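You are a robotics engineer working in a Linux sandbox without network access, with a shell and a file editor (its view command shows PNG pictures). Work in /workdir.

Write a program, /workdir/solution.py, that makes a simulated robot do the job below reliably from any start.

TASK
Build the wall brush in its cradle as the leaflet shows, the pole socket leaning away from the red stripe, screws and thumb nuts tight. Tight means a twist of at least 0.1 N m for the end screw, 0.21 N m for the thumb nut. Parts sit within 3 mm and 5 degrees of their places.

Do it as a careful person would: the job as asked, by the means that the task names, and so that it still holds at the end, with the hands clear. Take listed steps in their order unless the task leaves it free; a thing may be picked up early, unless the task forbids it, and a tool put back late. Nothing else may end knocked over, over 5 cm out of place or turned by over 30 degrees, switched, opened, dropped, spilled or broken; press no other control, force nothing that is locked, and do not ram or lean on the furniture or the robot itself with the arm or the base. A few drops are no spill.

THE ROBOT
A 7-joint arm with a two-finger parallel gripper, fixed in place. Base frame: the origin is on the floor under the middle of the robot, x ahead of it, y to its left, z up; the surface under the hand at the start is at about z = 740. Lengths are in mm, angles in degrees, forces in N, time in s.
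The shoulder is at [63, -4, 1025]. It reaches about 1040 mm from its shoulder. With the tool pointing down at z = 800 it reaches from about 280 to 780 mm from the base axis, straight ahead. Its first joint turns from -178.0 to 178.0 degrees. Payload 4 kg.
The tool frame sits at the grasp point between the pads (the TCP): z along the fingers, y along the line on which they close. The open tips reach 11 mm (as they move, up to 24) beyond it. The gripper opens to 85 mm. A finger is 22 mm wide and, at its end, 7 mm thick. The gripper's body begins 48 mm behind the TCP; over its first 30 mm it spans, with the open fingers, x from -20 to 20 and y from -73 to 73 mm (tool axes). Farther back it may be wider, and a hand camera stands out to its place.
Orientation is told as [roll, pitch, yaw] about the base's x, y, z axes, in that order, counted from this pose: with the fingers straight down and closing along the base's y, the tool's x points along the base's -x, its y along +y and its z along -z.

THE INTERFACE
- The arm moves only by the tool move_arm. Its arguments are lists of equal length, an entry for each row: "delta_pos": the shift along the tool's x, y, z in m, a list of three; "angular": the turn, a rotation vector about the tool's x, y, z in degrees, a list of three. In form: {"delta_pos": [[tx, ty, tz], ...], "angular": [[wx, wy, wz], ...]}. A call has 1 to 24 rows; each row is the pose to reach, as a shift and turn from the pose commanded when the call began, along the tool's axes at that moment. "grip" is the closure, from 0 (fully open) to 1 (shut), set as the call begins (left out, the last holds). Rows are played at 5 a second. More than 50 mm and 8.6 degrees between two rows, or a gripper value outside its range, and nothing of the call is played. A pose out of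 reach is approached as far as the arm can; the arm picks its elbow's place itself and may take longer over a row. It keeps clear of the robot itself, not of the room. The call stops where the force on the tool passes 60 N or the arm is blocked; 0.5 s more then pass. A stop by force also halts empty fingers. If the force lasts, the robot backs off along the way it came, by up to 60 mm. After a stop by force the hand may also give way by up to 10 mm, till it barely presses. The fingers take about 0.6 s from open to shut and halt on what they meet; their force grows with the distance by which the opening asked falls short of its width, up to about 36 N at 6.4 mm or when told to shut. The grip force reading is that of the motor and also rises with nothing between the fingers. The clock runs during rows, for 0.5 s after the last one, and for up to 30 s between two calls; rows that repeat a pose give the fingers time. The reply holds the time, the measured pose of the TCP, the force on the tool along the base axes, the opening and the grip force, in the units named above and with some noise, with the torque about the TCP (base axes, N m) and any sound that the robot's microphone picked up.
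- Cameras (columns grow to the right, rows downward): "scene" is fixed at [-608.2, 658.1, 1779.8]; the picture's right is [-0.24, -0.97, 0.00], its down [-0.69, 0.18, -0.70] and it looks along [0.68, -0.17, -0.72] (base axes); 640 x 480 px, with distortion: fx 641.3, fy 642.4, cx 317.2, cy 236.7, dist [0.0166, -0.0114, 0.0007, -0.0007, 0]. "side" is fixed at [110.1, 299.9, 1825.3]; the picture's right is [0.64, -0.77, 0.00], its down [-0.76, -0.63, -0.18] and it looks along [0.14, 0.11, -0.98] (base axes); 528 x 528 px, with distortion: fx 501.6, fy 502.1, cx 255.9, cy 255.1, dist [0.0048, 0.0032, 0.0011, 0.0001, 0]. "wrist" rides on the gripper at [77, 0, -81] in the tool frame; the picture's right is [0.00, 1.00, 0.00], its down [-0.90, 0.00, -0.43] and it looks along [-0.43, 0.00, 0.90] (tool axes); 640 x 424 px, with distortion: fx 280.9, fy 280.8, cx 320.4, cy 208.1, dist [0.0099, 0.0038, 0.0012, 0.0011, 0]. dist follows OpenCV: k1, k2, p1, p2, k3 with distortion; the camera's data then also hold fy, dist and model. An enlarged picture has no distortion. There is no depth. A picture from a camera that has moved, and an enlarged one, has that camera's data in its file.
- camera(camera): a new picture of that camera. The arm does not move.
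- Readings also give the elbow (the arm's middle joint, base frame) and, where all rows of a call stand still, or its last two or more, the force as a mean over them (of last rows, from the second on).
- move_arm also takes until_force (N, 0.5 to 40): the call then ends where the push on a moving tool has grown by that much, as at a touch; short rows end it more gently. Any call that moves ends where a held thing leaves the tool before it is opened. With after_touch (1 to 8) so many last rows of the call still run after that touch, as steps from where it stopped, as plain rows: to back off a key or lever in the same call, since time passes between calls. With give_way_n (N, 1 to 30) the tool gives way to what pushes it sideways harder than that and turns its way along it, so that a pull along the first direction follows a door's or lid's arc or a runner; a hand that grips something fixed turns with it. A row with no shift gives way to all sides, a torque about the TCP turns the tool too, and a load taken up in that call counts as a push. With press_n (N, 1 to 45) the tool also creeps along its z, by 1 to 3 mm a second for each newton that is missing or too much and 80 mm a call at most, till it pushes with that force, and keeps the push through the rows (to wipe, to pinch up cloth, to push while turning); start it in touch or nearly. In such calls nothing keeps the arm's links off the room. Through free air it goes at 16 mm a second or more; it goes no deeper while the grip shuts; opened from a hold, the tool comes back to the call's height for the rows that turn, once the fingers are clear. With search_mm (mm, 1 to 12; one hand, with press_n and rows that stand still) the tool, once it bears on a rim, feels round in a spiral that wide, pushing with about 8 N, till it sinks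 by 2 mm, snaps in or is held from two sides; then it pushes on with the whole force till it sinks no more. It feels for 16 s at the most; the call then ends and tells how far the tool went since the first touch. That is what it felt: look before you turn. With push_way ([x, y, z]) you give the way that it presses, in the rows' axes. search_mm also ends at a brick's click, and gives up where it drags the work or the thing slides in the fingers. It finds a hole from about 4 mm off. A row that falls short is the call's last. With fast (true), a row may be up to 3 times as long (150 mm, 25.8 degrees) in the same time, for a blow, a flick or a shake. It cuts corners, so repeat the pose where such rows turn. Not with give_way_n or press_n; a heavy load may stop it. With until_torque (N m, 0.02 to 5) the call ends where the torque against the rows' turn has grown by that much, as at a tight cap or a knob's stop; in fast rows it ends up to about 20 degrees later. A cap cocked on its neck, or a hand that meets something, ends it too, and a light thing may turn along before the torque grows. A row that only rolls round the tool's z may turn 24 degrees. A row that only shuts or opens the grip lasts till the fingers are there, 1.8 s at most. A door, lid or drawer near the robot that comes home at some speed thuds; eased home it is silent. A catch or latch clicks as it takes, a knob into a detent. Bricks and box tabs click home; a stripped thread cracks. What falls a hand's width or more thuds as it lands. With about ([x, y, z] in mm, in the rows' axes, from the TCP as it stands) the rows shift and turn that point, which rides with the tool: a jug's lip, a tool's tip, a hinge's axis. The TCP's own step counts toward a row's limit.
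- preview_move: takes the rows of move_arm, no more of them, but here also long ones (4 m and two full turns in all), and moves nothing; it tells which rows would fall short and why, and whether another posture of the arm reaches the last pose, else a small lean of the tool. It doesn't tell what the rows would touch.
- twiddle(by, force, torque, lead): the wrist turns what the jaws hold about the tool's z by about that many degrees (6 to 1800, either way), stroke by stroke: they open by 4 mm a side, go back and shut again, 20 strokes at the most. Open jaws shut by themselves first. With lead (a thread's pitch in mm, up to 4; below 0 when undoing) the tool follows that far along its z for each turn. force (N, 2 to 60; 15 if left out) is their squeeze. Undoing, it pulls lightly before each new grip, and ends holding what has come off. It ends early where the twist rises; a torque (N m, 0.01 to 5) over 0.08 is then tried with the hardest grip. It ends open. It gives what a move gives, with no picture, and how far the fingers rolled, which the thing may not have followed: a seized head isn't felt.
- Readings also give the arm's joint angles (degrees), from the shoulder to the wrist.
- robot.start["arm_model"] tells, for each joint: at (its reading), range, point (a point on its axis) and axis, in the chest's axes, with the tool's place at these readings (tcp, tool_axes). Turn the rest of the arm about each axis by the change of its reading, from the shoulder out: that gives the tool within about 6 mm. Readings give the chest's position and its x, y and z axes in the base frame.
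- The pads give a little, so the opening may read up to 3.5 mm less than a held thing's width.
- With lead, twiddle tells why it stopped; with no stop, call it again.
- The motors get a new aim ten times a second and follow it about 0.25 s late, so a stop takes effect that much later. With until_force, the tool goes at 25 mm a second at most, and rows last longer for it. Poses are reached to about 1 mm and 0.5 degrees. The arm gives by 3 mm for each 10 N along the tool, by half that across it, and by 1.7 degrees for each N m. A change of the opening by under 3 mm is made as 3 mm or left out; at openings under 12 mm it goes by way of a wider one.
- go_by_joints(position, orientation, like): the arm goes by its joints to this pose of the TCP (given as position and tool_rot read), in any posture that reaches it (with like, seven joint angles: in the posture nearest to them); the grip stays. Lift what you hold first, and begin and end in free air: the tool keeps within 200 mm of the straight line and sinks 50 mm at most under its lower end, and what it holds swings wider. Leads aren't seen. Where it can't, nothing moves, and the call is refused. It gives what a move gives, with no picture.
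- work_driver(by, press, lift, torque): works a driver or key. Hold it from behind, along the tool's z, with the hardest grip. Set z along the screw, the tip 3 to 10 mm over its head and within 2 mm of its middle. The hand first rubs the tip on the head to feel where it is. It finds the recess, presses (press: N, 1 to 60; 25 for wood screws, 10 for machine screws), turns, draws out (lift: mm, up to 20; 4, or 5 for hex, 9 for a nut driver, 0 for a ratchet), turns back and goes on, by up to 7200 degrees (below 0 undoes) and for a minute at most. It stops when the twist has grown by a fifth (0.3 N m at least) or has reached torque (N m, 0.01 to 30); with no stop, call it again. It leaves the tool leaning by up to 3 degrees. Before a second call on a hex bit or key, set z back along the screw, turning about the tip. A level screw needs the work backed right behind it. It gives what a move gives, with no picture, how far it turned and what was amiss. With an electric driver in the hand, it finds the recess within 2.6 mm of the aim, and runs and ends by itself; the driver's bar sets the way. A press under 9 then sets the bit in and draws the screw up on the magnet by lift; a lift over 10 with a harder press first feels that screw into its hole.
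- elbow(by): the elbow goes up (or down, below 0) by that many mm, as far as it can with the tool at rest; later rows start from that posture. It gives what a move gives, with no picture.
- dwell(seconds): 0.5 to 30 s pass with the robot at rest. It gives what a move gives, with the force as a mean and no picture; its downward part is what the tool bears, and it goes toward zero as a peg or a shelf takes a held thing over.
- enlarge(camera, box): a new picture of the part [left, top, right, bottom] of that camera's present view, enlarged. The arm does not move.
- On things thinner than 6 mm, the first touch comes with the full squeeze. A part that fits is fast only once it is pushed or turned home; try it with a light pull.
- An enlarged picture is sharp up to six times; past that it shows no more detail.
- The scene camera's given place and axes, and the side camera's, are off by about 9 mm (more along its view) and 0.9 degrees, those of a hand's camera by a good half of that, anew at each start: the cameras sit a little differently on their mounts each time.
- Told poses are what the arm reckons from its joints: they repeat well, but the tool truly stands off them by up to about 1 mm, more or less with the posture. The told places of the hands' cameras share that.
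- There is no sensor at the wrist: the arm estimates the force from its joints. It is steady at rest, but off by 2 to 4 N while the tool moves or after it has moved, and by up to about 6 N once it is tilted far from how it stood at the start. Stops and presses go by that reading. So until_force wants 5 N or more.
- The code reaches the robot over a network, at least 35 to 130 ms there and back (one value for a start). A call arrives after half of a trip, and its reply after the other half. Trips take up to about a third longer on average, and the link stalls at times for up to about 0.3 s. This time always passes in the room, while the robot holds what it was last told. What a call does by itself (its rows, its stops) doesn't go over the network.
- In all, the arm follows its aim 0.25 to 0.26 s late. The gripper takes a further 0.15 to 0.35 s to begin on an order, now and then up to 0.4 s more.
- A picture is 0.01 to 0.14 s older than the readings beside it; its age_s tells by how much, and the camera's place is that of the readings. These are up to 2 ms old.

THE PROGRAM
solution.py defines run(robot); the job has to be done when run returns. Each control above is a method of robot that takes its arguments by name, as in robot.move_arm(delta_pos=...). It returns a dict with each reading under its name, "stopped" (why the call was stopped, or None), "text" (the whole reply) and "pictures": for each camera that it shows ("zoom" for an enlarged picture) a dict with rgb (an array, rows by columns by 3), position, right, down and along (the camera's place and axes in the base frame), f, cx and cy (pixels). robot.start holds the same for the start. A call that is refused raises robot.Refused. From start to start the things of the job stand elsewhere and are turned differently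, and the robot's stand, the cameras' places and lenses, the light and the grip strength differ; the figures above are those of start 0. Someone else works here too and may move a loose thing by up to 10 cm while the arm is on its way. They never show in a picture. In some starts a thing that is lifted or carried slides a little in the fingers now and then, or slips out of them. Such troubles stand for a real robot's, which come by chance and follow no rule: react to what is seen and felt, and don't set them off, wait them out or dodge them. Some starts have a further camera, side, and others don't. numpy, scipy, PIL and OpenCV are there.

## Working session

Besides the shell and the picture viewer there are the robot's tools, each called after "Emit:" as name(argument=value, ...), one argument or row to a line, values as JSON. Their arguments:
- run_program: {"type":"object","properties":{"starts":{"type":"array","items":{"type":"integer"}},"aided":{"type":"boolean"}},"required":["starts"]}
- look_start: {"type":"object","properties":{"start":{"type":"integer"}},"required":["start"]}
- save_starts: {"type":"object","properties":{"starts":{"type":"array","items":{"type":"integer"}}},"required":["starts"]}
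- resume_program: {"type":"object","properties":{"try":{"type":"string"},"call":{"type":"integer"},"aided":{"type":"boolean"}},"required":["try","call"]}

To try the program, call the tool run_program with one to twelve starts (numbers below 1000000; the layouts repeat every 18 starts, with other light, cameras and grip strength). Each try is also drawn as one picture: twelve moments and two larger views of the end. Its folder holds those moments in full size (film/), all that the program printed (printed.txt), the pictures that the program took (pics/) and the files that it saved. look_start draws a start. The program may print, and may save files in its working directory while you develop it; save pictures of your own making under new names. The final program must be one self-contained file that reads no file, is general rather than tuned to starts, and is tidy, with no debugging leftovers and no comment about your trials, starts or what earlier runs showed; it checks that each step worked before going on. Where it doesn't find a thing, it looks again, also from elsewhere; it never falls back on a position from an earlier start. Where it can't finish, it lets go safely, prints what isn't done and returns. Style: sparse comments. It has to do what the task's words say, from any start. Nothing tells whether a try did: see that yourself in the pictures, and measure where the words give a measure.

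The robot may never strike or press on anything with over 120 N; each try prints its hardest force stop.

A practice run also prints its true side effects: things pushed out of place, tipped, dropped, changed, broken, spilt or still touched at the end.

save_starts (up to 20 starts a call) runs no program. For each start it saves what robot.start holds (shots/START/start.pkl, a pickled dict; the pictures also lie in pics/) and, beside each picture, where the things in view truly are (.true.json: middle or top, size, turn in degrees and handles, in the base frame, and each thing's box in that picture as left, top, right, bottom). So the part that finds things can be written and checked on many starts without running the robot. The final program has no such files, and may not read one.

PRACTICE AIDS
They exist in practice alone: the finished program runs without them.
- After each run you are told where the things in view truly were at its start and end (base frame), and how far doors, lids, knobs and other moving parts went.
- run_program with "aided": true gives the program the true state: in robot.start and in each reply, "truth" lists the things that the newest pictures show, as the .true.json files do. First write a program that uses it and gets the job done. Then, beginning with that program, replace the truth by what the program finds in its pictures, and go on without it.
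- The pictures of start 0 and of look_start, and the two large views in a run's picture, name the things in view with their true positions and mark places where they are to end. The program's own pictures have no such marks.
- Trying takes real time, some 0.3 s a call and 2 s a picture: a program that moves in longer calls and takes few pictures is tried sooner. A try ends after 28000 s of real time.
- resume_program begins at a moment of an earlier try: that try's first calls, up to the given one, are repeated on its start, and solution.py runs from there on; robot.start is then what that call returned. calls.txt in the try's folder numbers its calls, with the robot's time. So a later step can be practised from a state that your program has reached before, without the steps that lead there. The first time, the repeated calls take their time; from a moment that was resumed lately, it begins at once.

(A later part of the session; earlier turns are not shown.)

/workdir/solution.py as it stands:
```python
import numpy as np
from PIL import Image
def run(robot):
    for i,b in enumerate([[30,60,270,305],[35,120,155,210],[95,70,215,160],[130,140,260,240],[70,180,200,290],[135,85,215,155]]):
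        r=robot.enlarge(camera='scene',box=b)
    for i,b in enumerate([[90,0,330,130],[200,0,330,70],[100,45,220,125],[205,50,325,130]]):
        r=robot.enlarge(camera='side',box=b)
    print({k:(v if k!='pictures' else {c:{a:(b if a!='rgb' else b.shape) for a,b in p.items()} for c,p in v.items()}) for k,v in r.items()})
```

```bash
cd /workdir; ls -R runs/002_start0 | head -60; cat runs/002_start0/calls.txt; python3 -c "
import cv2,glob,numpy as np
fs=sorted(glob.glob('runs/002_start0/pics/*zoom*.png'))
print([(f,cv2.imread(f).shape) for f in fs])
"
```

```text
runs/002_start0:
calls.txt
film
film.png
pics
printed.txt
solution.py

runs/002_start0/film:
00_0s.png
01_0s.png
02_0s.png
03_0s.png
04_0s.png
05_0s.png
06_1s.png
07_1s.png
08_1s.png
09_1s.png
10_1s.png
11_1s.png

runs/002_start0/pics:
000_scene.json
000_scene.png
000_side.json
000_side.png
000_wrist.json
000_wrist.png
001_zoom.json
001_zoom.png
002_zoom.json
002_zoom.png
003_zoom.json
003_zoom.png
004_zoom.json
004_zoom.png
005_zoom.json
005_zoom.png
006_zoom.json
006_zoom.png
007_zoom.json
007_zoom.png
008_zoom.json
008_zoom.png
009_zoom.json
009_zoom.png
010_zoom.json
010_zoom.png
1 0.1 s enlarge
2 0.1 s enlarge
3 0.2 s enlarge
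4 0.2 s enlarge
5 0.3 s enlarge
6 0.4 s enlarge
7 0.4 s enlarge
8 0.5 s enlarge
9 0.6 s enlarge
10 0.6 s enlarge
[('runs/002_start0/pics/001_zoom.png', (480, 640, 3)), ('runs/002_start0/pics/002_zoom.png', (480, 640, 3)), ('runs/002_start0/pics/003_zoom.png', (480, 640, 3)), ('runs/002_start0/pics/004_zoom.png', (480, 640, 3)), ('runs/002_start0/pics/005_zoom.png', (480, 640, 3)), ('runs/002_start0/pics/006_zoom.png', (480, 640, 3)), ('runs/002_start0/pics/007_zoom.png', (528, 528, 3)), ('runs/002_start0/pics/008_zoom.png', (528, 528, 3)), ('runs/002_start0/pics/009_zoom.png', (528, 528, 3)), ('runs/002_start0/pics/010_zoom.png', (528, 528, 3))]
```

View /workdir/runs/002_start0/film.png

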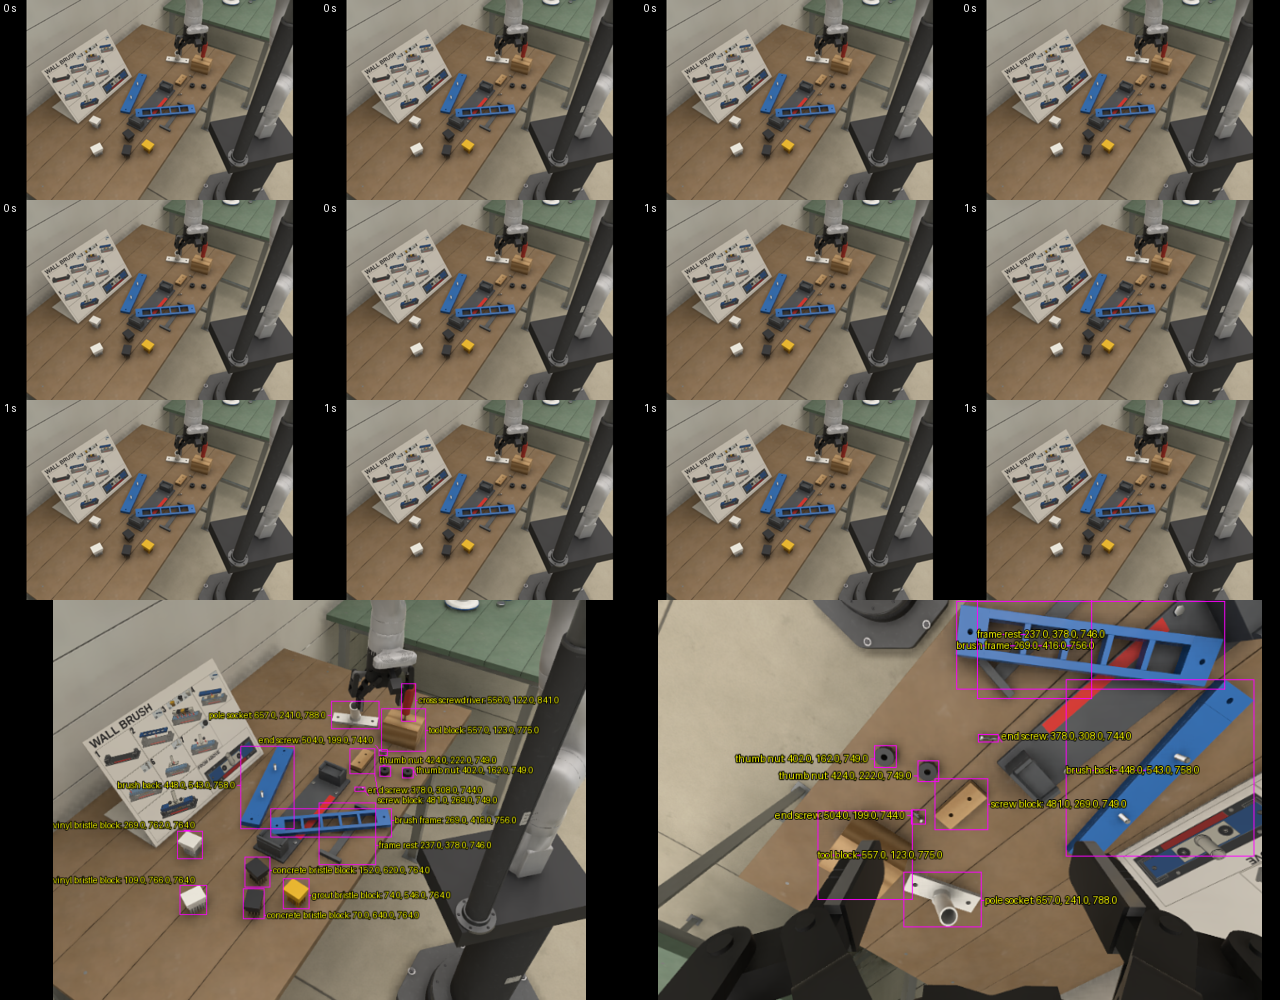

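```bash
cd /workdir; python3 -c "
import cv2,glob,numpy as np
fs=sorted(glob.glob('runs/002_start0/pics/*zoom*.png'))
ims=[cv2.imread(f) for f in fs]
cv2.imwrite('pics/a.png',np.vstack([np.hstack(ims[:3]),np.hstack(ims[3:6])]))
cv2.imwrite('pics/b.png',np.vstack([np.hstack(ims[6:8]),np.hstack(ims[8:10])]))
"
```

```text
(no output)
```

View /workdir/pics/a.png

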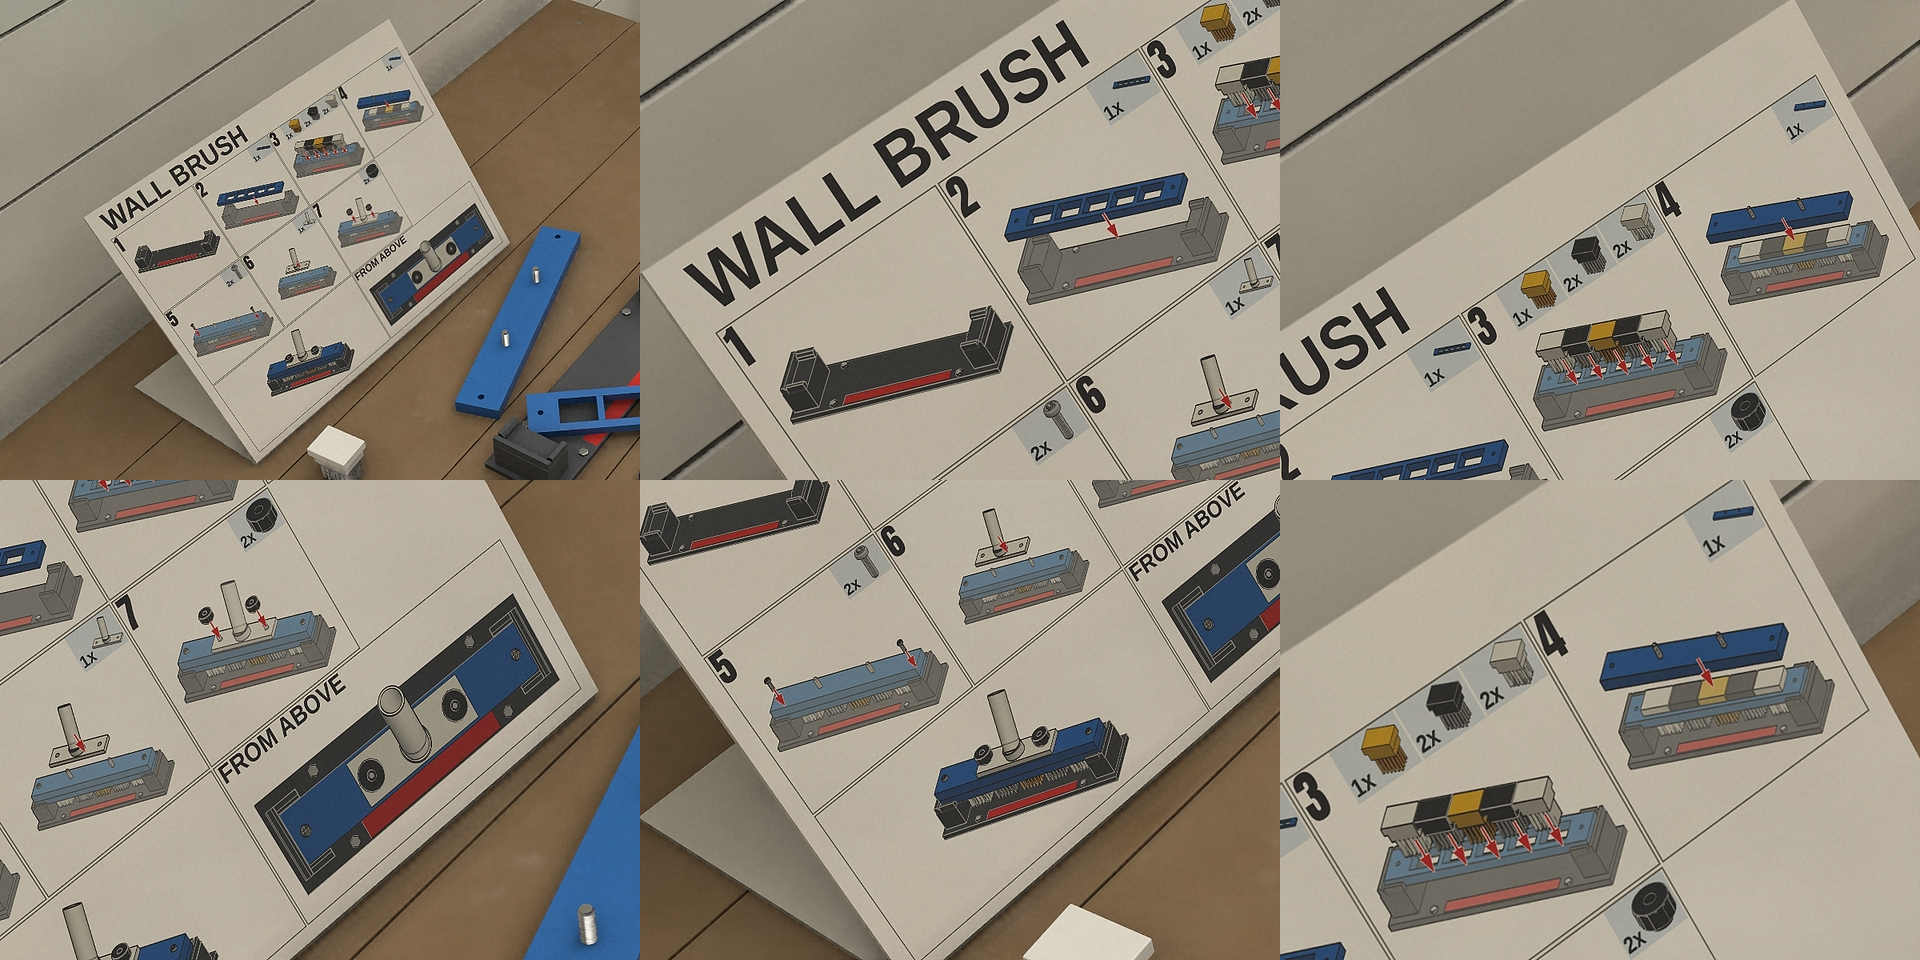

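```bash
mkdir -p /workdir/dev && cd /workdir
cat > dev/base0.py <<'E'
import numpy as np, cv2, pickle, time
from scipy.spatial.transform import Rotation as Rot
R0=np.diag([-1.,1,-1])
def rz(a): return Rot.from_euler('z',a,degrees=True).as_matrix()
def ry(a): return Rot.from_euler('y',a,degrees=True).as_matrix()
def rx(a): return Rot.from_euler('x',a,degrees=True).as_matrix()
def down(yaw,pitch=0): return rz(yaw)@ry(pitch)@R0
CAMP=np.array([77.,0,-81]); CAMZ=np.array([-0.4326,0,0.9016])
class Arm:
    def __init__(s,robot):
        s.r=robot; s.take(robot.start); s.log=[]
    def take(s,o):
        s.o=o
        if 'position' in o:
            s.p=np.array(o['position'],float); s.R=Rot.from_euler('xyz',o['tool_rot'],degrees=True).as_matrix()@R0
            s.q=np.array(o['joint angles']); s.F=np.array(o['contact_force']); s.w=o['gripper_width']
        return o
    def go(s,p,R=None,step=40,astep=7,hold=1,**kw):
        p=np.array(p,float); R=s.R if R is None else R
        while True:
            d=s.R.T@(p-s.p); w=Rot.from_matrix(s.R.T@R).as_rotvec(degrees=True)
            n=int(max(1,np.ceil(np.linalg.norm(d)/step),np.ceil(np.linalg.norm(w)/astep)))
            m=min(n,24-hold)
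            ts=[(i+1)/n for i in range(m)]
            if m==n: ts+= [1]*hold
            o=s.take(s.r.move_arm(delta_pos=[list(d*t/1000) for t in ts],angular=[list(w*t) for t in ts],**kw))
            if o['stopped']: print('STOP',o['stopped'],s.p); return o
            if m==n: return o
    def shot(s,box=None,tag=''):
        o=s.r.camera(camera='wrist') if box is None else s.r.enlarge(camera='wrist',box=box)
        pic=o['pictures']['wrist' if box is None else 'zoom']
        s.log.append(dict(tag=tag,pic=pic,p=s.p.copy(),R=s.R.copy(),q=s.q.copy(),w=s.w,truth=o.get('truth')))
        return pic
    def view(s,t,dist,yaw,pitch=0):
        R=down(yaw,pitch); p=np.array(t,float)-R@(CAMP+dist*CAMZ)
        return s.go(p,R)
def truth(robot,name):
    return [t for t in robot.start['truth'] if t['name']==name]
E
cat > dev/ex1.py <<'E'
def run(robot):
    a=Arm(robot)
    t0=time.time()
    o=a.go(a.p+[0,0,-10]); print({k:(v if k not in('pictures','truth') else list(v)[:1]) for k,v in o.items()}, list(o['pictures']))
    C=[390,395,760]
    for yaw in [-45,-90,-135,-180,-225]:
        a.view(C,380,yaw); print(yaw,a.p,a.q,a.o['tool_rot']); a.shot(tag='ov')
    a.view([380,390,760],300,-135,0); 
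    a.view([380,390,760],260,-45,0); a.shot(tag='cr'); a.shot([200,90,440,250]); 
    for name in ['end screw','thumb nut','screw block','grout bristle block','brush back','brush frame','pole socket']:
        t=truth(robot,name)[0]; c=np.array(t['centre'])
        a.go([a.p[0],a.p[1],960]); 
        R=down(-45); p=c-R@(CAMP+(260 if name=='pole socket' else 200)*CAMZ)
        a.go([p[0],p[1],960],R); a.go(p,R)
        a.shot(tag=name)
        a.shot([267,173,374,243] if name in('end screw','thumb nut') else [214,138,428,279])
    a.go([a.p[0],a.p[1],1000]); 
    pickle.dump(a.log,open('log.pkl','wb'))
E
cat dev/base0.py dev/ex1.py > solution.py
```

```text
(no output)
```

Emit:
run_program(
  starts=[1],
  aided=true,
)

```text
start 1: the program ran to its end; ended at 62 s after 51 calls; force stops 0; side effects: none; picture: runs/003_start1/film.png
truly, at the start (base frame, mm): brush frame middle [284.0, 291.0, 758.0], turned -50.0 degrees; vinyl bristle block middle [32.0, 610.0, 764.0], turned 39.0 degrees; concrete bristle block middle [124.0, 563.0, 764.0], turned 98.0 degrees; grout bristle block middle [190.0, 618.0, 764.0], turned -47.0 degrees; concrete bristle block middle [291.0, 627.0, 764.0], turned -8.0 degrees; vinyl bristle block middle [180.0, 494.0, 764.0], turned 112.0 degrees; brush back middle [476.0, 505.0, 758.0], turned -50.0 degrees; pole socket middle [693.0, 365.0, 788.0], turned -84.0 degrees; end screw middle [310.0, 396.0, 744.0], turned 17.0 degrees; thumb nut middle [489.0, 127.0, 749.0], turned 70.0 degrees; end screw middle [393.0, 315.0, 744.0], turned -27.0 degrees; thumb nut middle [612.0, 267.0, 749.0], turned -104.0 degrees; cross screwdriver middle [591.0, 46.0, 841.0], turned 26.0 degrees; tool block middle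 [592.0, 47.0, 775.0], turned 26.0 degrees; screw block middle [552.0, 198.0, 749.0], turned -45.0 degrees; frame rest middle [284.0, 291.0, 746.0], turned -50.0 degrees
truly, at the end (base frame, mm): brush frame middle [284.0, 291.0, 758.0], turned -50.0 degrees; vinyl bristle block middle [32.0, 610.0, 764.0], turned 39.0 degrees; concrete bristle block middle [124.0, 563.0, 764.0], turned 98.0 degrees; grout bristle block middle [190.0, 618.0, 764.0], turned -47.0 degrees; concrete bristle block middle [291.0, 627.0, 764.0], turned -8.0 degrees; vinyl bristle block middle [180.0, 494.0, 764.0], turned 112.0 degrees; brush back middle [476.0, 505.0, 758.0], turned -50.0 degrees; pole socket middle [693.0, 365.0, 788.0], turned -84.0 degrees; end screw middle [310.0, 396.0, 744.0], turned 17.0 degrees; thumb nut middle [489.0, 127.0, 749.0], turned 70.0 degrees; end screw middle [393.0, 315.0, 744.0], turned -27.0 degrees; thumb nut middle [612.0, 267.0, 749.0], turned -104.0 degrees; screw block middle [552.0, 198.0, 749.0], turned -45.0 degrees; leaflet middle [544.0, 667.0, 873.0], turned -43.0 degrees; cross screwdriver middle [591.0, 46.0, 841.0], turned 26.0 degrees; tool block middle [592.0, 47.0, 775.0], turned 26.0 degrees
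{'stopped': None, 'text': "clock: 1.1\nposition: [450.1, 92.8, 1094.1]\ntool_rot: [0.0, 0.0, 0.0]\ncontact_force: [-0.7, 0.4, 0.1]\nmoment: [-0.02, -0.14, 0.05]\ngripper_width: 85.1\ngripper_force: 0.0\njoint angles: [-31.4, 24.4, -68.2, 82.3, 22.5, 88.3, 144.3]\nelbow: [199.0, -95.8, 1411.1]\njoints allow a turn about the tool's z of: [340.0, -60.0]\nchest position: [0.2, -0.2, 1024.7]\nchest axes: [[1.0, 0.0, 0.0], [0.0, 1.0, 0.0], [0.0, 0.0, 1.0]]", 'clock': 1.1, 'position': [450.1, 92.8, 1094.1], 'tool_rot': [0.0, 0.0, 0.0], 'contact_force': [-0.7, 0.4, 0.1], 'moment': [-0.02, -0.14, 0.05], 'gripper_width': 85.1, 'gripper_force': 0.0, 'joint angles': [-31.4, 24.4, -68.2, 82.3, 22.5, 88.3, 144.3], 'elbow': [199.0, -95.8, 1411.1], "joints allow a turn about the tool's z of": [340.0, -60.0], 'chest position': [0.2, -0.2, 1024.7], 'chest axes': [[1.0, 0.0, 0.0], [0.0, 1.0, 0.0], [0.0, 0.0, 1.0]], 'truth': [{'name': 'brush frame', 'centre': [284.0, 291.0, 758.0], 'size': [300.0, 50.0, 12.0], 'yaw': -50.0, 'tilt': 0, 'foot_top_z': [752.0, 764.0]}], 'pictures': []} []
-45 [ 328.2  457.7 1021.6] [ 37.3  38.2 -44.8  66.9  26.   84.5  57.1] [0.0, 0.0, -45.0]
-90 [ 390.   481.7 1022.2] [ 42.6  43.4 -32.2  52.   21.4  89.4  22.6] [-0.1, 0.0, -90.0]
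-135 [ 451.8  457.3 1020.9] [ 40.7  45.3 -23.6  46.1  16.3  91.2 -12.4] [-0.2, -0.2, -135.0]
-180 [ 476.7  394.7 1022.7] [ 37.1  38.9 -14.1  56.1   9.2  85.6 -49. ] [0.0, 0.5, 179.9]
-225 [ 452.7  332.9 1021.8] [ 37.7  29.4  -4.3  71.8   2.3  78.7 -86.7] [-0.2, 0.1, 135.2]
```

```bash
cd /workdir; ls runs/003_start1 runs/003_start1/pics | head -20; cat > dev/mont.py <<'E'
import sys,cv2,numpy as np
def mont(ims,out,cols=3,scale=1.0,labels=None):
    ims=[cv2.imread(i) if isinstance(i,str) else i for i in ims]
    h=max(i.shape[0] for i in ims); w=max(i.shape[1] for i in ims)
    ims=[cv2.copyMakeBorder(i,0,h-i.shape[0],0,w-i.shape[1],0) for i in ims]
    if labels:
        for i,l in zip(ims,labels): cv2.putText(i,str(l),(5,18),0,0.6,(0,255,255),2)
    while len(ims)%cols: ims.append(np.zeros_like(ims[0]))
    m=np.vstack([np.hstack(ims[i:i+cols]) for i in range(0,len(ims),cols)])
    if scale!=1: m=cv2.resize(m,None,fx=scale,fy=scale,interpolation=cv2.INTER_AREA)
    cv2.imwrite(out,m)
if __name__=='__main__':
    fs=sys.argv[4:]
    mont(fs,sys.argv[1],int(sys.argv[2]),float(sys.argv[3]),[f.split('/')[-1][:-4] for f in fs])
E
fs=($(ls runs/003_start1/pics/*.png | grep -v /000_)); echo ${#fs[@]}; python3 dev/mont.py pics/a.png 3 1 ${fs[@]:0:9};  python3 dev/mont.py pics/b.png 3 1 ${fs[@]:9:13}
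```

```text
runs/003_start1:
calls.txt
film
film.png
log.pkl
pics
printed.txt
solution.py

runs/003_start1/pics:
000_scene.json
000_scene.png
000_side.json
000_side.png
000_wrist.json
000_wrist.png
003_wrist.json
003_wrist.png
006_wrist.json
006_wrist.png
21
```

View /workdir/pics/a.png

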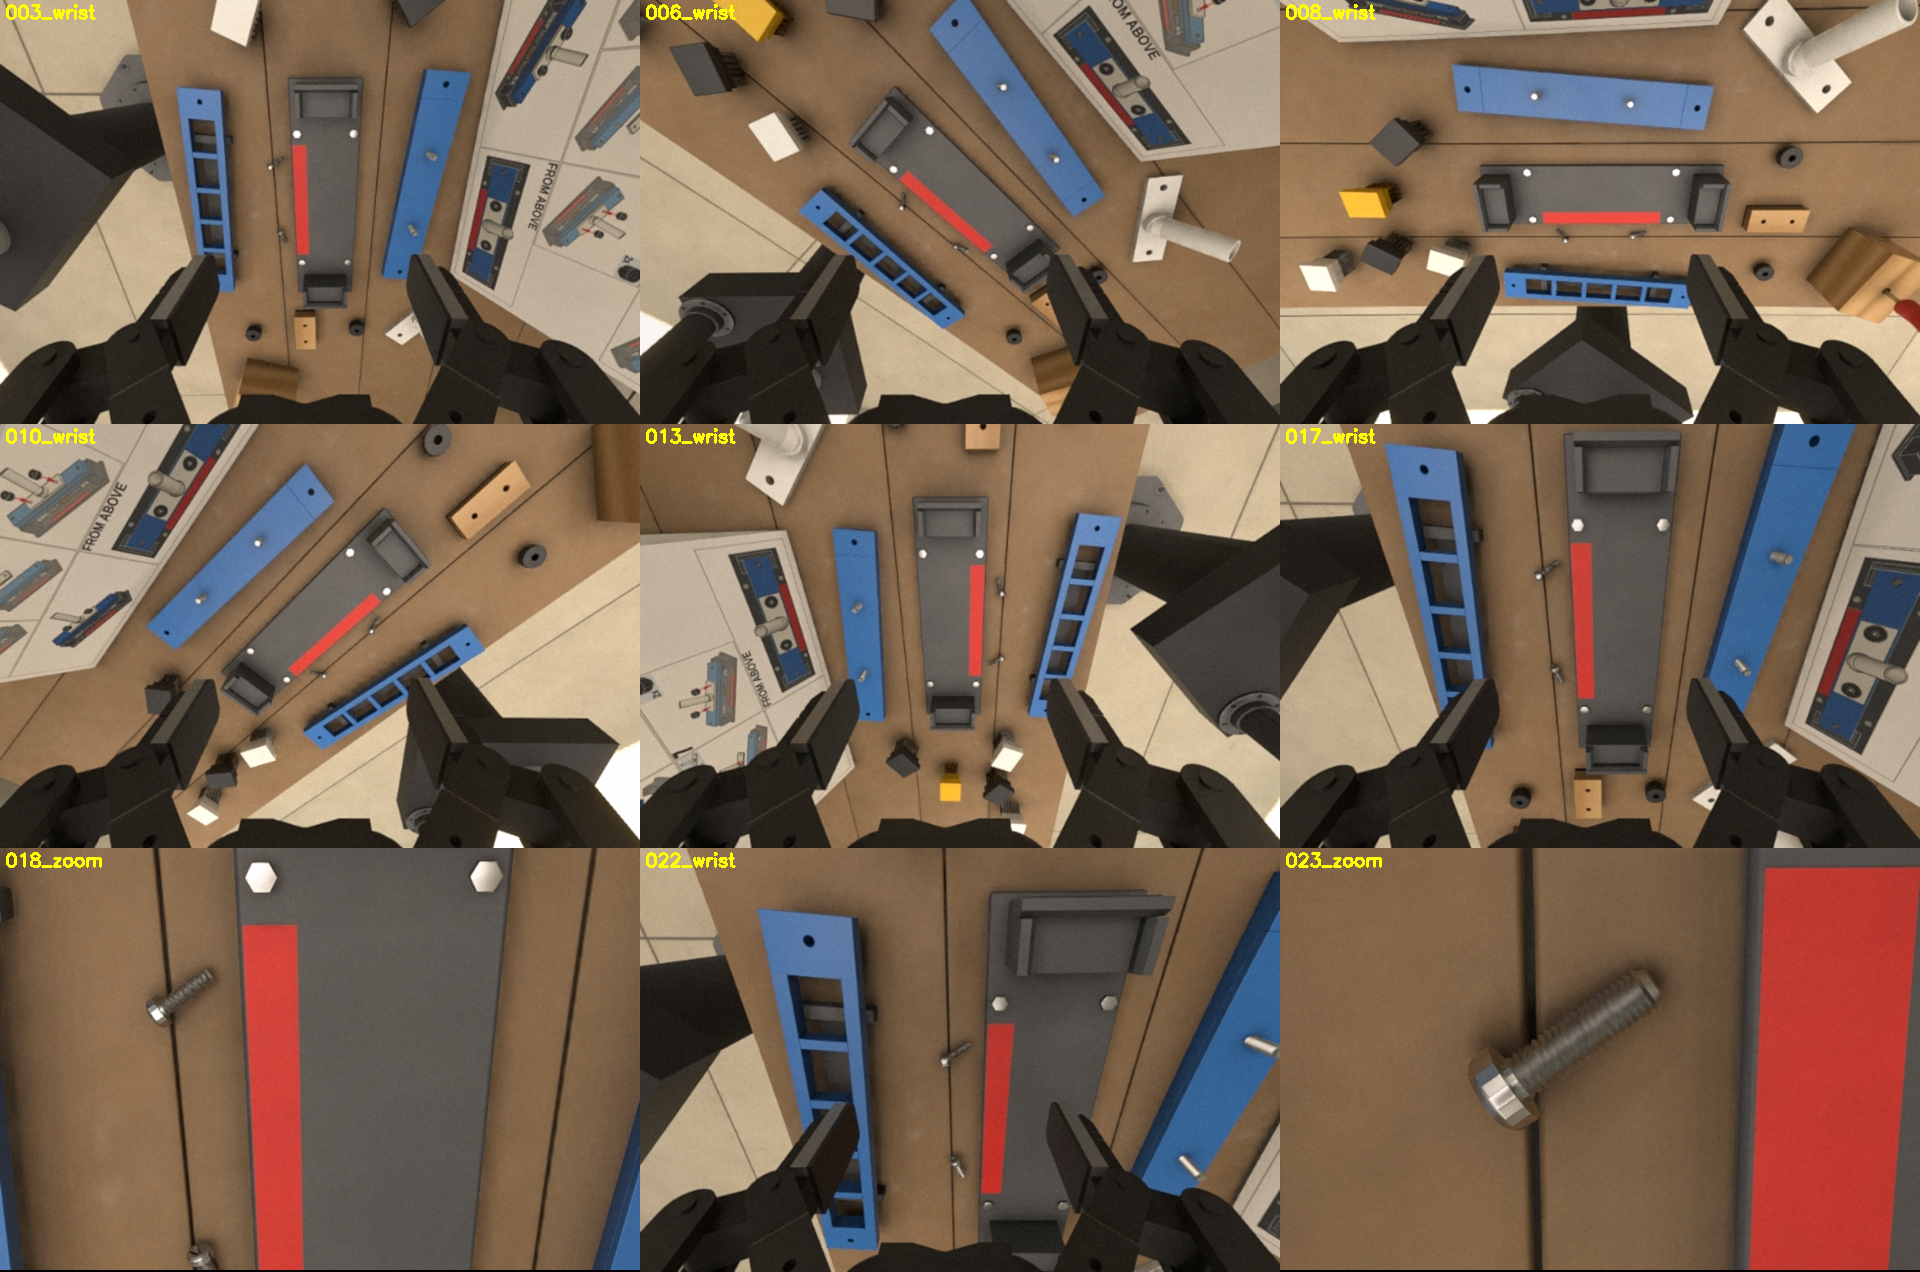

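View /workdir/pics/b.png

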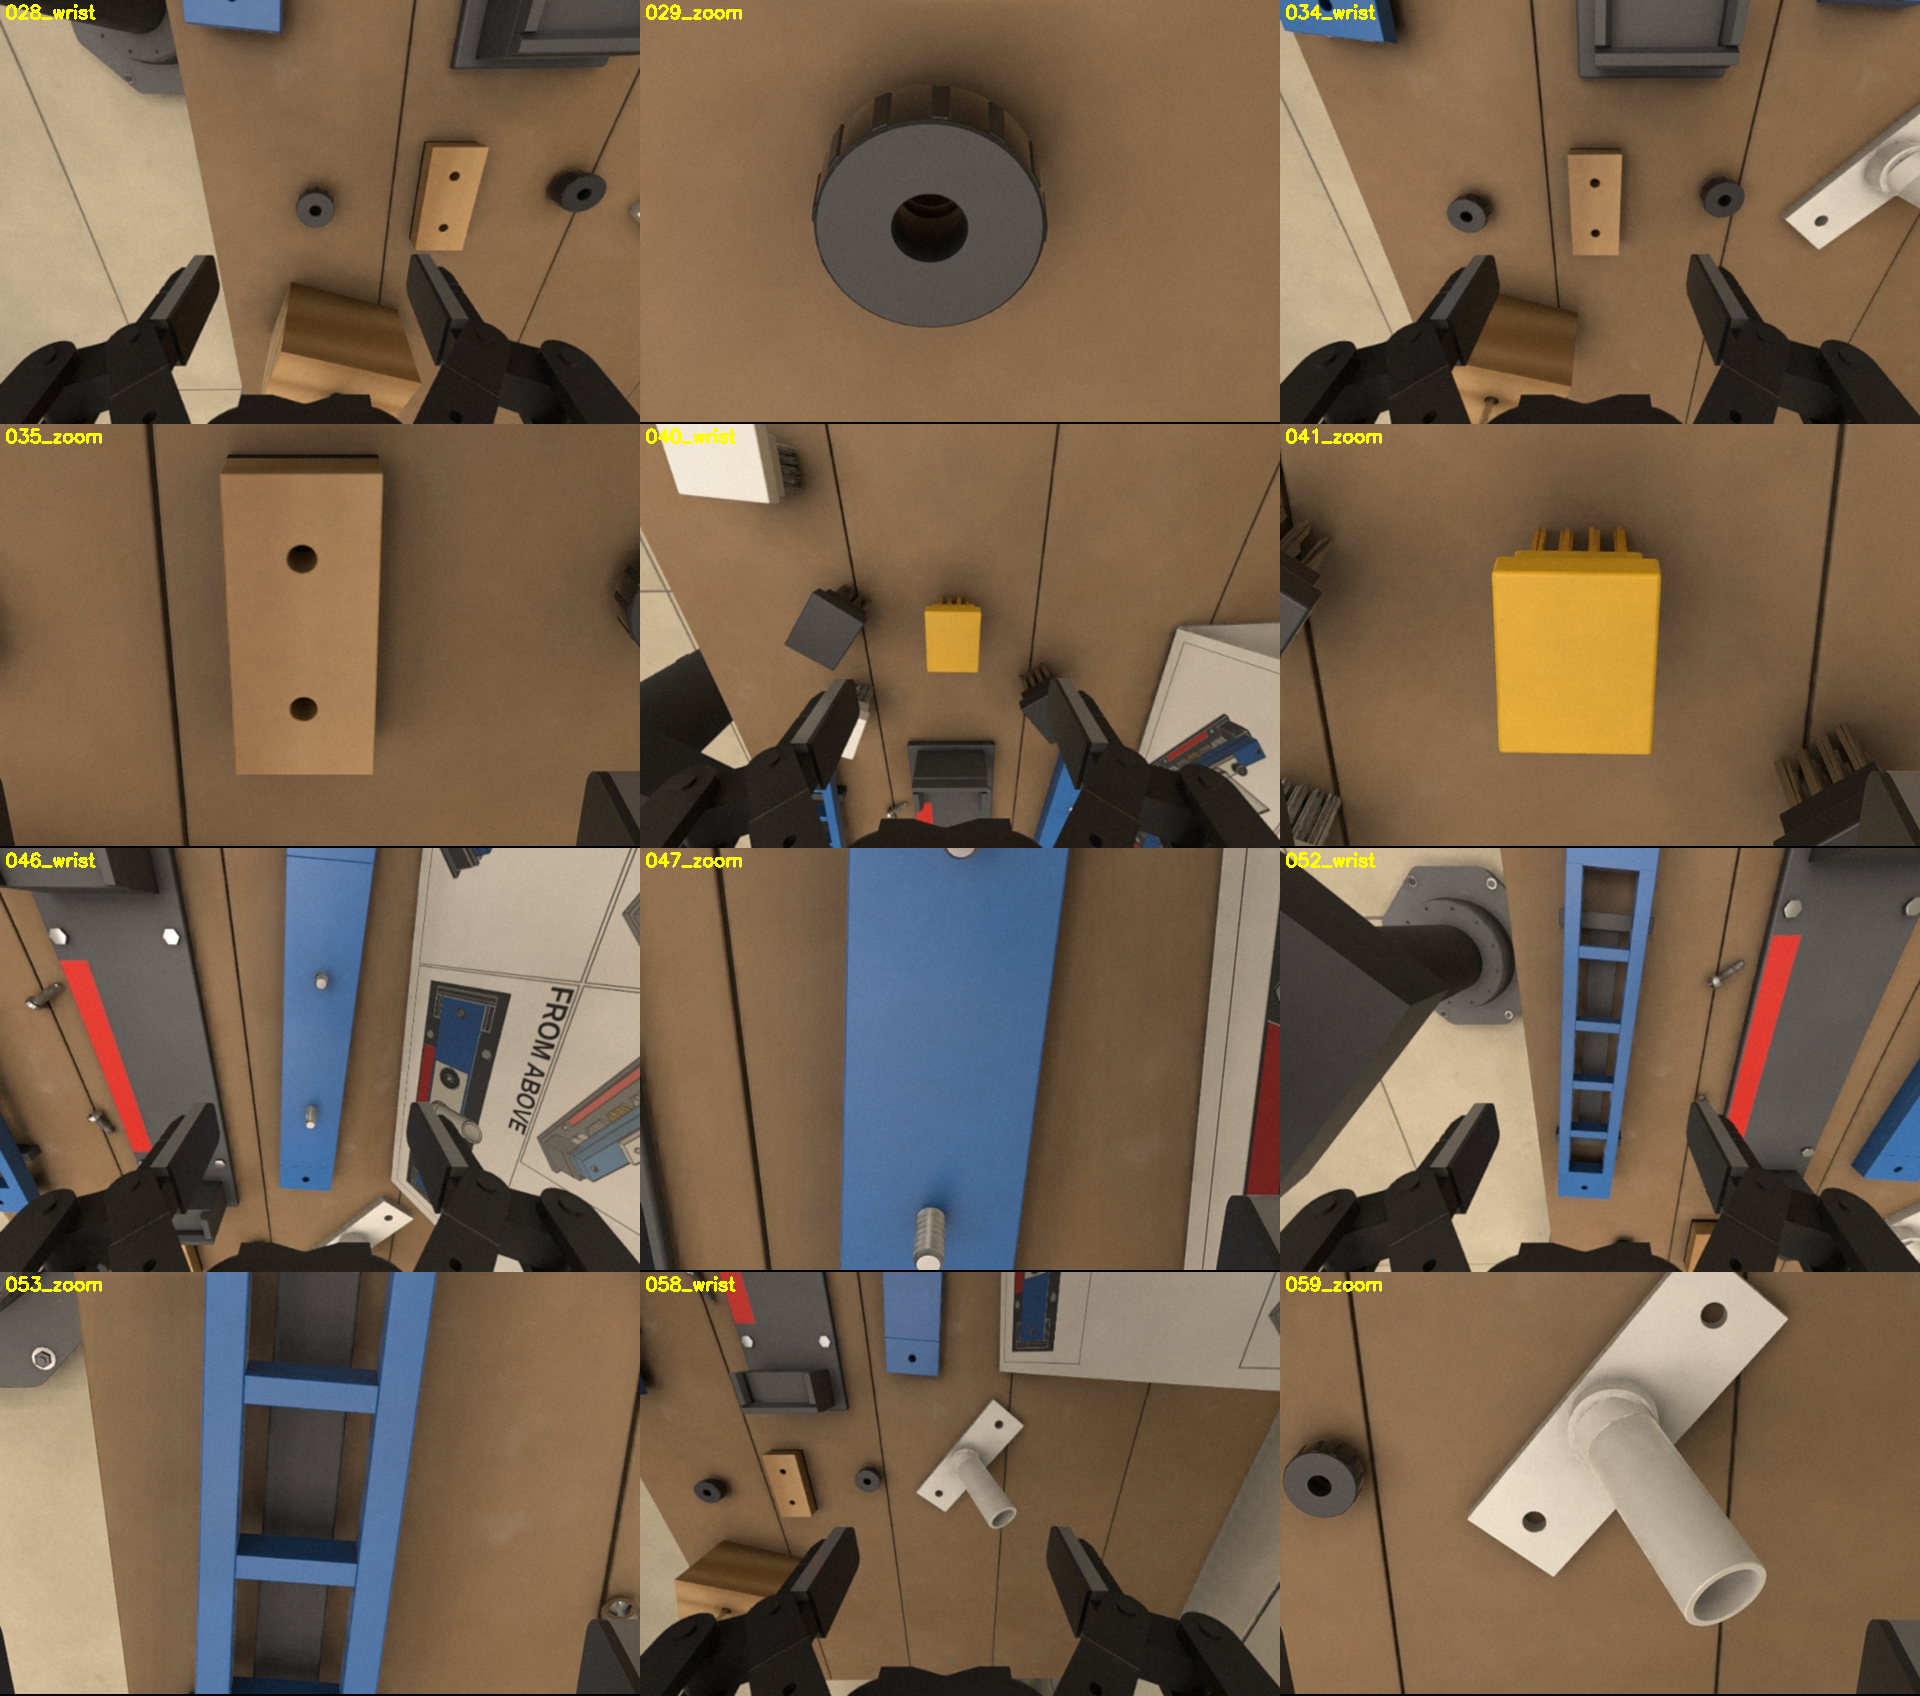

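```bash
cd /workdir; cat > dev/tr.py <<'E'
import pickle, json, glob, numpy as np
def things(i):
    th={}
    for f in glob.glob(f'/workdir/shots/{i}/pics/*.true.json'):
        for t in json.load(open(f))['things']:
            th[(t['name'],tuple(t['centre']))]=t
    return list(th.values())
E
python3 -c "
import sys; sys.path.insert(0,'dev')
from tr import *
by={}
for i in range(18):
    for t in things(i): by.setdefault(t['name'],[]).append((i,t))
for n,l in by.items():
    c=np.array([t['centre'] for i,t in l]); print(n,len(l),c.min(0),c.max(0),set(tuple(t['size']) for i,t in l),set(t['tilt'] for i,t in l),'r',np.hypot(c[:,0]-60,c[:,1]).min().round(),np.hypot(c[:,0]-60,c[:,1]).max().round())
for n in ['brush frame','screw block','brush back','tool block','leaflet']:
    print(n,[(i,*map(int,t['centre']),int(t['yaw']),t['tilt']) for i,t in by.get(n,[])])
"; python3 -c "import torch" ; pip list 2>/dev/null | head -40
```

```text
brush frame 18 [250. 211. 752.] [420. 432. 758.] {(300.0, 50.0, 12.0)} {0, 1, 3, 5, 6, 7, 12, 15, 19} r 340.0 504.0
vinyl bristle block 36 [ 24. 386. 764.] [500. 815. 764.] {(46.0, 36.0, 48.0)} {0} r 425.0 827.0
concrete bristle block 36 [-52. 390. 764.] [524. 749. 764.] {(46.0, 36.0, 48.0)} {0} r 414.0 812.0
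grout bristle block 18 [-11. 451. 764.] [585. 804. 764.] {(46.0, 36.0, 48.0)} {0} r 492.0 806.0
brush back 18 [435. 382. 758.] [601. 591. 758.] {(300.0, 50.0, 35.0)} {0} r 605.0 734.0
pole socket 18 [594. -43. 788.] [843. 427. 788.] {(140.0, 74.0, 96.0)} {0} r 536.0 856.0
end screw 36 [ 299. -237.  744.] [822. 606. 744.] {(11.0, 11.0, 26.0)} {82} r 253.0 791.0
thumb nut 36 [ 194. -177.  749.] [746. 445. 749.] {(28.0, 28.0, 17.0)} {0} r 279.0 729.0
cross screwdriver 11 [553.  11. 841.] [708. 186. 841.] {(32.0, 28.0, 190.0)} {1} r 510.0 655.0
screw block 11 [481. 127. 749.] [622. 269. 749.] {(80.0, 36.0, 18.0)} {0} r 500.0 623.0
frame rest 17 [237. 221. 746.] [399. 387. 746.] {(190.0, 60.0, 12.0)} {0} r 355.0 486.0
tool block 10 [554.  12. 775.] [710. 187. 775.] {(105.0, 70.0, 70.0)} {0} r 512.0 651.0
brush frame [(0, 269, 416, 756, -97, 7), (1, 284, 291, 758, -50, 0), (2, 375, 327, 758, -46, 0), (3, 399, 253, 758, -42, 0), (4, 420, 307, 758, -33, 12), (5, 325, 412, 757, 122, 12), (6, 272, 343, 758, -45, 0), (7, 327, 211, 752, 134, 15), (8, 259, 294, 754, -45, 19), (9, 368, 371, 756, 0, 1), (10, 337, 385, 758, -49, 0), (11, 320, 432, 757, 106, 5), (12, 361, 242, 758, 122, 0), (13, 386, 250, 758, -40, 0), (14, 344, 334, 756, -21, 6), (15, 363, 334, 758, -41, 0), (16, 250, 385, 758, 125, 0), (17, 319, 313, 758, 83, 3)]
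screw block [(0, 481, 269, 749, -45, 0), (1, 552, 198, 749, -45, 0), (4, 622, 198, 749, -45, 0), (5, 622, 269, 749, -45, 0), (7, 622, 127, 749, -45, 0), (8, 516, 233, 749, -45, 0), (10, 552, 269, 749, -45, 0), (11, 481, 269, 749, -45, 0), (12, 587, 163, 749, -45, 0), (14, 587, 163, 749, -45, 0), (15, 622, 198, 749, -45, 0)]
brush back [(0, 448, 543, 758, -29, 0), (1, 476, 505, 758, -50, 0), (2, 541, 507, 758, -42, 0), (3, 532, 466, 758, -46, 0), (4, 601, 421, 758, -63, 0), (5, 519, 573, 758, 135, 0), (6, 471, 514, 758, -59, 0), (7, 520, 438, 758, 118, 0), (8, 435, 526, 758, -47, 0), (9, 450, 591, 758, 130, 0), (10, 541, 547, 758, -36, 0), (11, 460, 523, 758, 135, 0), (12, 457, 456, 758, -45, 0), (13, 566, 408, 758, -54, 0), (14, 468, 475, 758, -36, 0), (15, 565, 530, 758, -36, 0), (16, 475, 552, 758, 133, 0), (17, 590, 382, 758, -95, 0)]
tool block [(0, 557, 123, 775, 51, 0), (1, 592, 47, 775, 26, 0), (4, 658, 28, 775, 65, 0), (5, 675, 147, 775, 67, 0), (7, 708, 12, 775, 66, 0), (8, 614, 80, 775, 18, 0), (10, 643, 187, 775, 39, 0), (11, 554, 133, 775, 24, 0), (12, 663, 18, 775, 75, 0), (14, 710, 33, 775, 24, 0)]
leaflet []Traceback (most recent call last):
  File "<string>", line 1, in <module>
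    import torch
ModuleNotFoundError: No module named 'torch'
```

```bash
cd /workdir; python3 -c "
import sys; sys.path.insert(0,'dev')
from tr import *
import cv2
ims=[]
for i in range(18):
    out=[]
    im=np.full((330,420,3),255,np.uint8)
    def uv(p):
        u=(p[0]-p[1])/2**.5; v=(p[0]+p[1])/2**.5
        return (int(210+u*.3),int(310-v*.3))
    cv2.circle(im,uv([60,0]),int(725*.3),(0,0,255),1); cv2.circle(im,uv([60,0]),3,(0,0,255),-1)
    for t in things(i):
        c=t['centre']; r=np.hypot(c[0]-60,c[1])
        if r>700 or r<330: out.append((t['name'][:9],int(r)))
        a=np.radians(t['yaw']); R=np.array([[np.cos(a),-np.sin(a)],[np.sin(a),np.cos(a)]])
        sz=t['size'] if 'screw'!=t['name'][-5:] else [26,11]
        P=[uv(np.array(c[:2])+R@[sx*sz[0]/2,sy*sz[1]/2]) for sx,sy in [(1,1),(1,-1),(-1,-1),(-1,1)]]
        col={'brush':(200,80,0),'end s':(0,0,255),'thumb':(0,0,0),'pole ':(200,0,200),'tool ':(0,120,200),'screw':(0,120,200)}.get(t['name'][:5],(0,150,0))
        cv2.polylines(im,[np.array(P)],True,col,1)
    cv2.putText(im,str(i),(5,20),0,.6,(0,0,0),2)
    ims.append(im); print(i,out)
from mont import mont
mont(ims,'pics/a.png',5)
"
```

```text
0 [('vinyl bri', 767), ('vinyl bri', 790)]
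1 [('pole sock', 730)]
2 [('vinyl bri', 728), ('pole sock', 801), ('end screw', 777)]
3 [('concrete ', 707), ('pole sock', 855), ('thumb nut', 711)]
4 [('concrete ', 762), ('vinyl bri', 718), ('pole sock', 838), ('end screw', 726)]
5 [('grout bri', 719), ('concrete ', 811), ('vinyl bri', 728), ('brush bac', 734), ('pole sock', 830)]
6 [('grout bri', 805)]
7 [('grout bri', 722), ('pole sock', 747), ('end screw', 722)]
8 [('vinyl bri', 705), ('concrete ', 730), ('end screw', 715)]
9 [('grout bri', 768), ('concrete ', 781), ('brush bac', 708), ('pole sock', 785)]
10 [('vinyl bri', 818), ('concrete ', 731), ('brush bac', 728), ('pole sock', 825)]
11 [('concrete ', 730), ('concrete ', 714), ('end screw', 724)]
12 [('vinyl bri', 702), ('pole sock', 790), ('end screw', 703)]
13 [('grout bri', 773), ('pole sock', 717), ('thumb nut', 725)]
14 [('pole sock', 749)]
15 [('vinyl bri', 791), ('concrete ', 722), ('vinyl bri', 705), ('brush bac', 732), ('pole sock', 719), ('end screw', 791)]
16 [('concrete ', 752), ('concrete ', 735), ('vinyl bri', 826), ('thumb nut', 729)]
17 [('grout bri', 802), ('concrete ', 780), ('end screw', 252), ('thumb nut', 279)]
```

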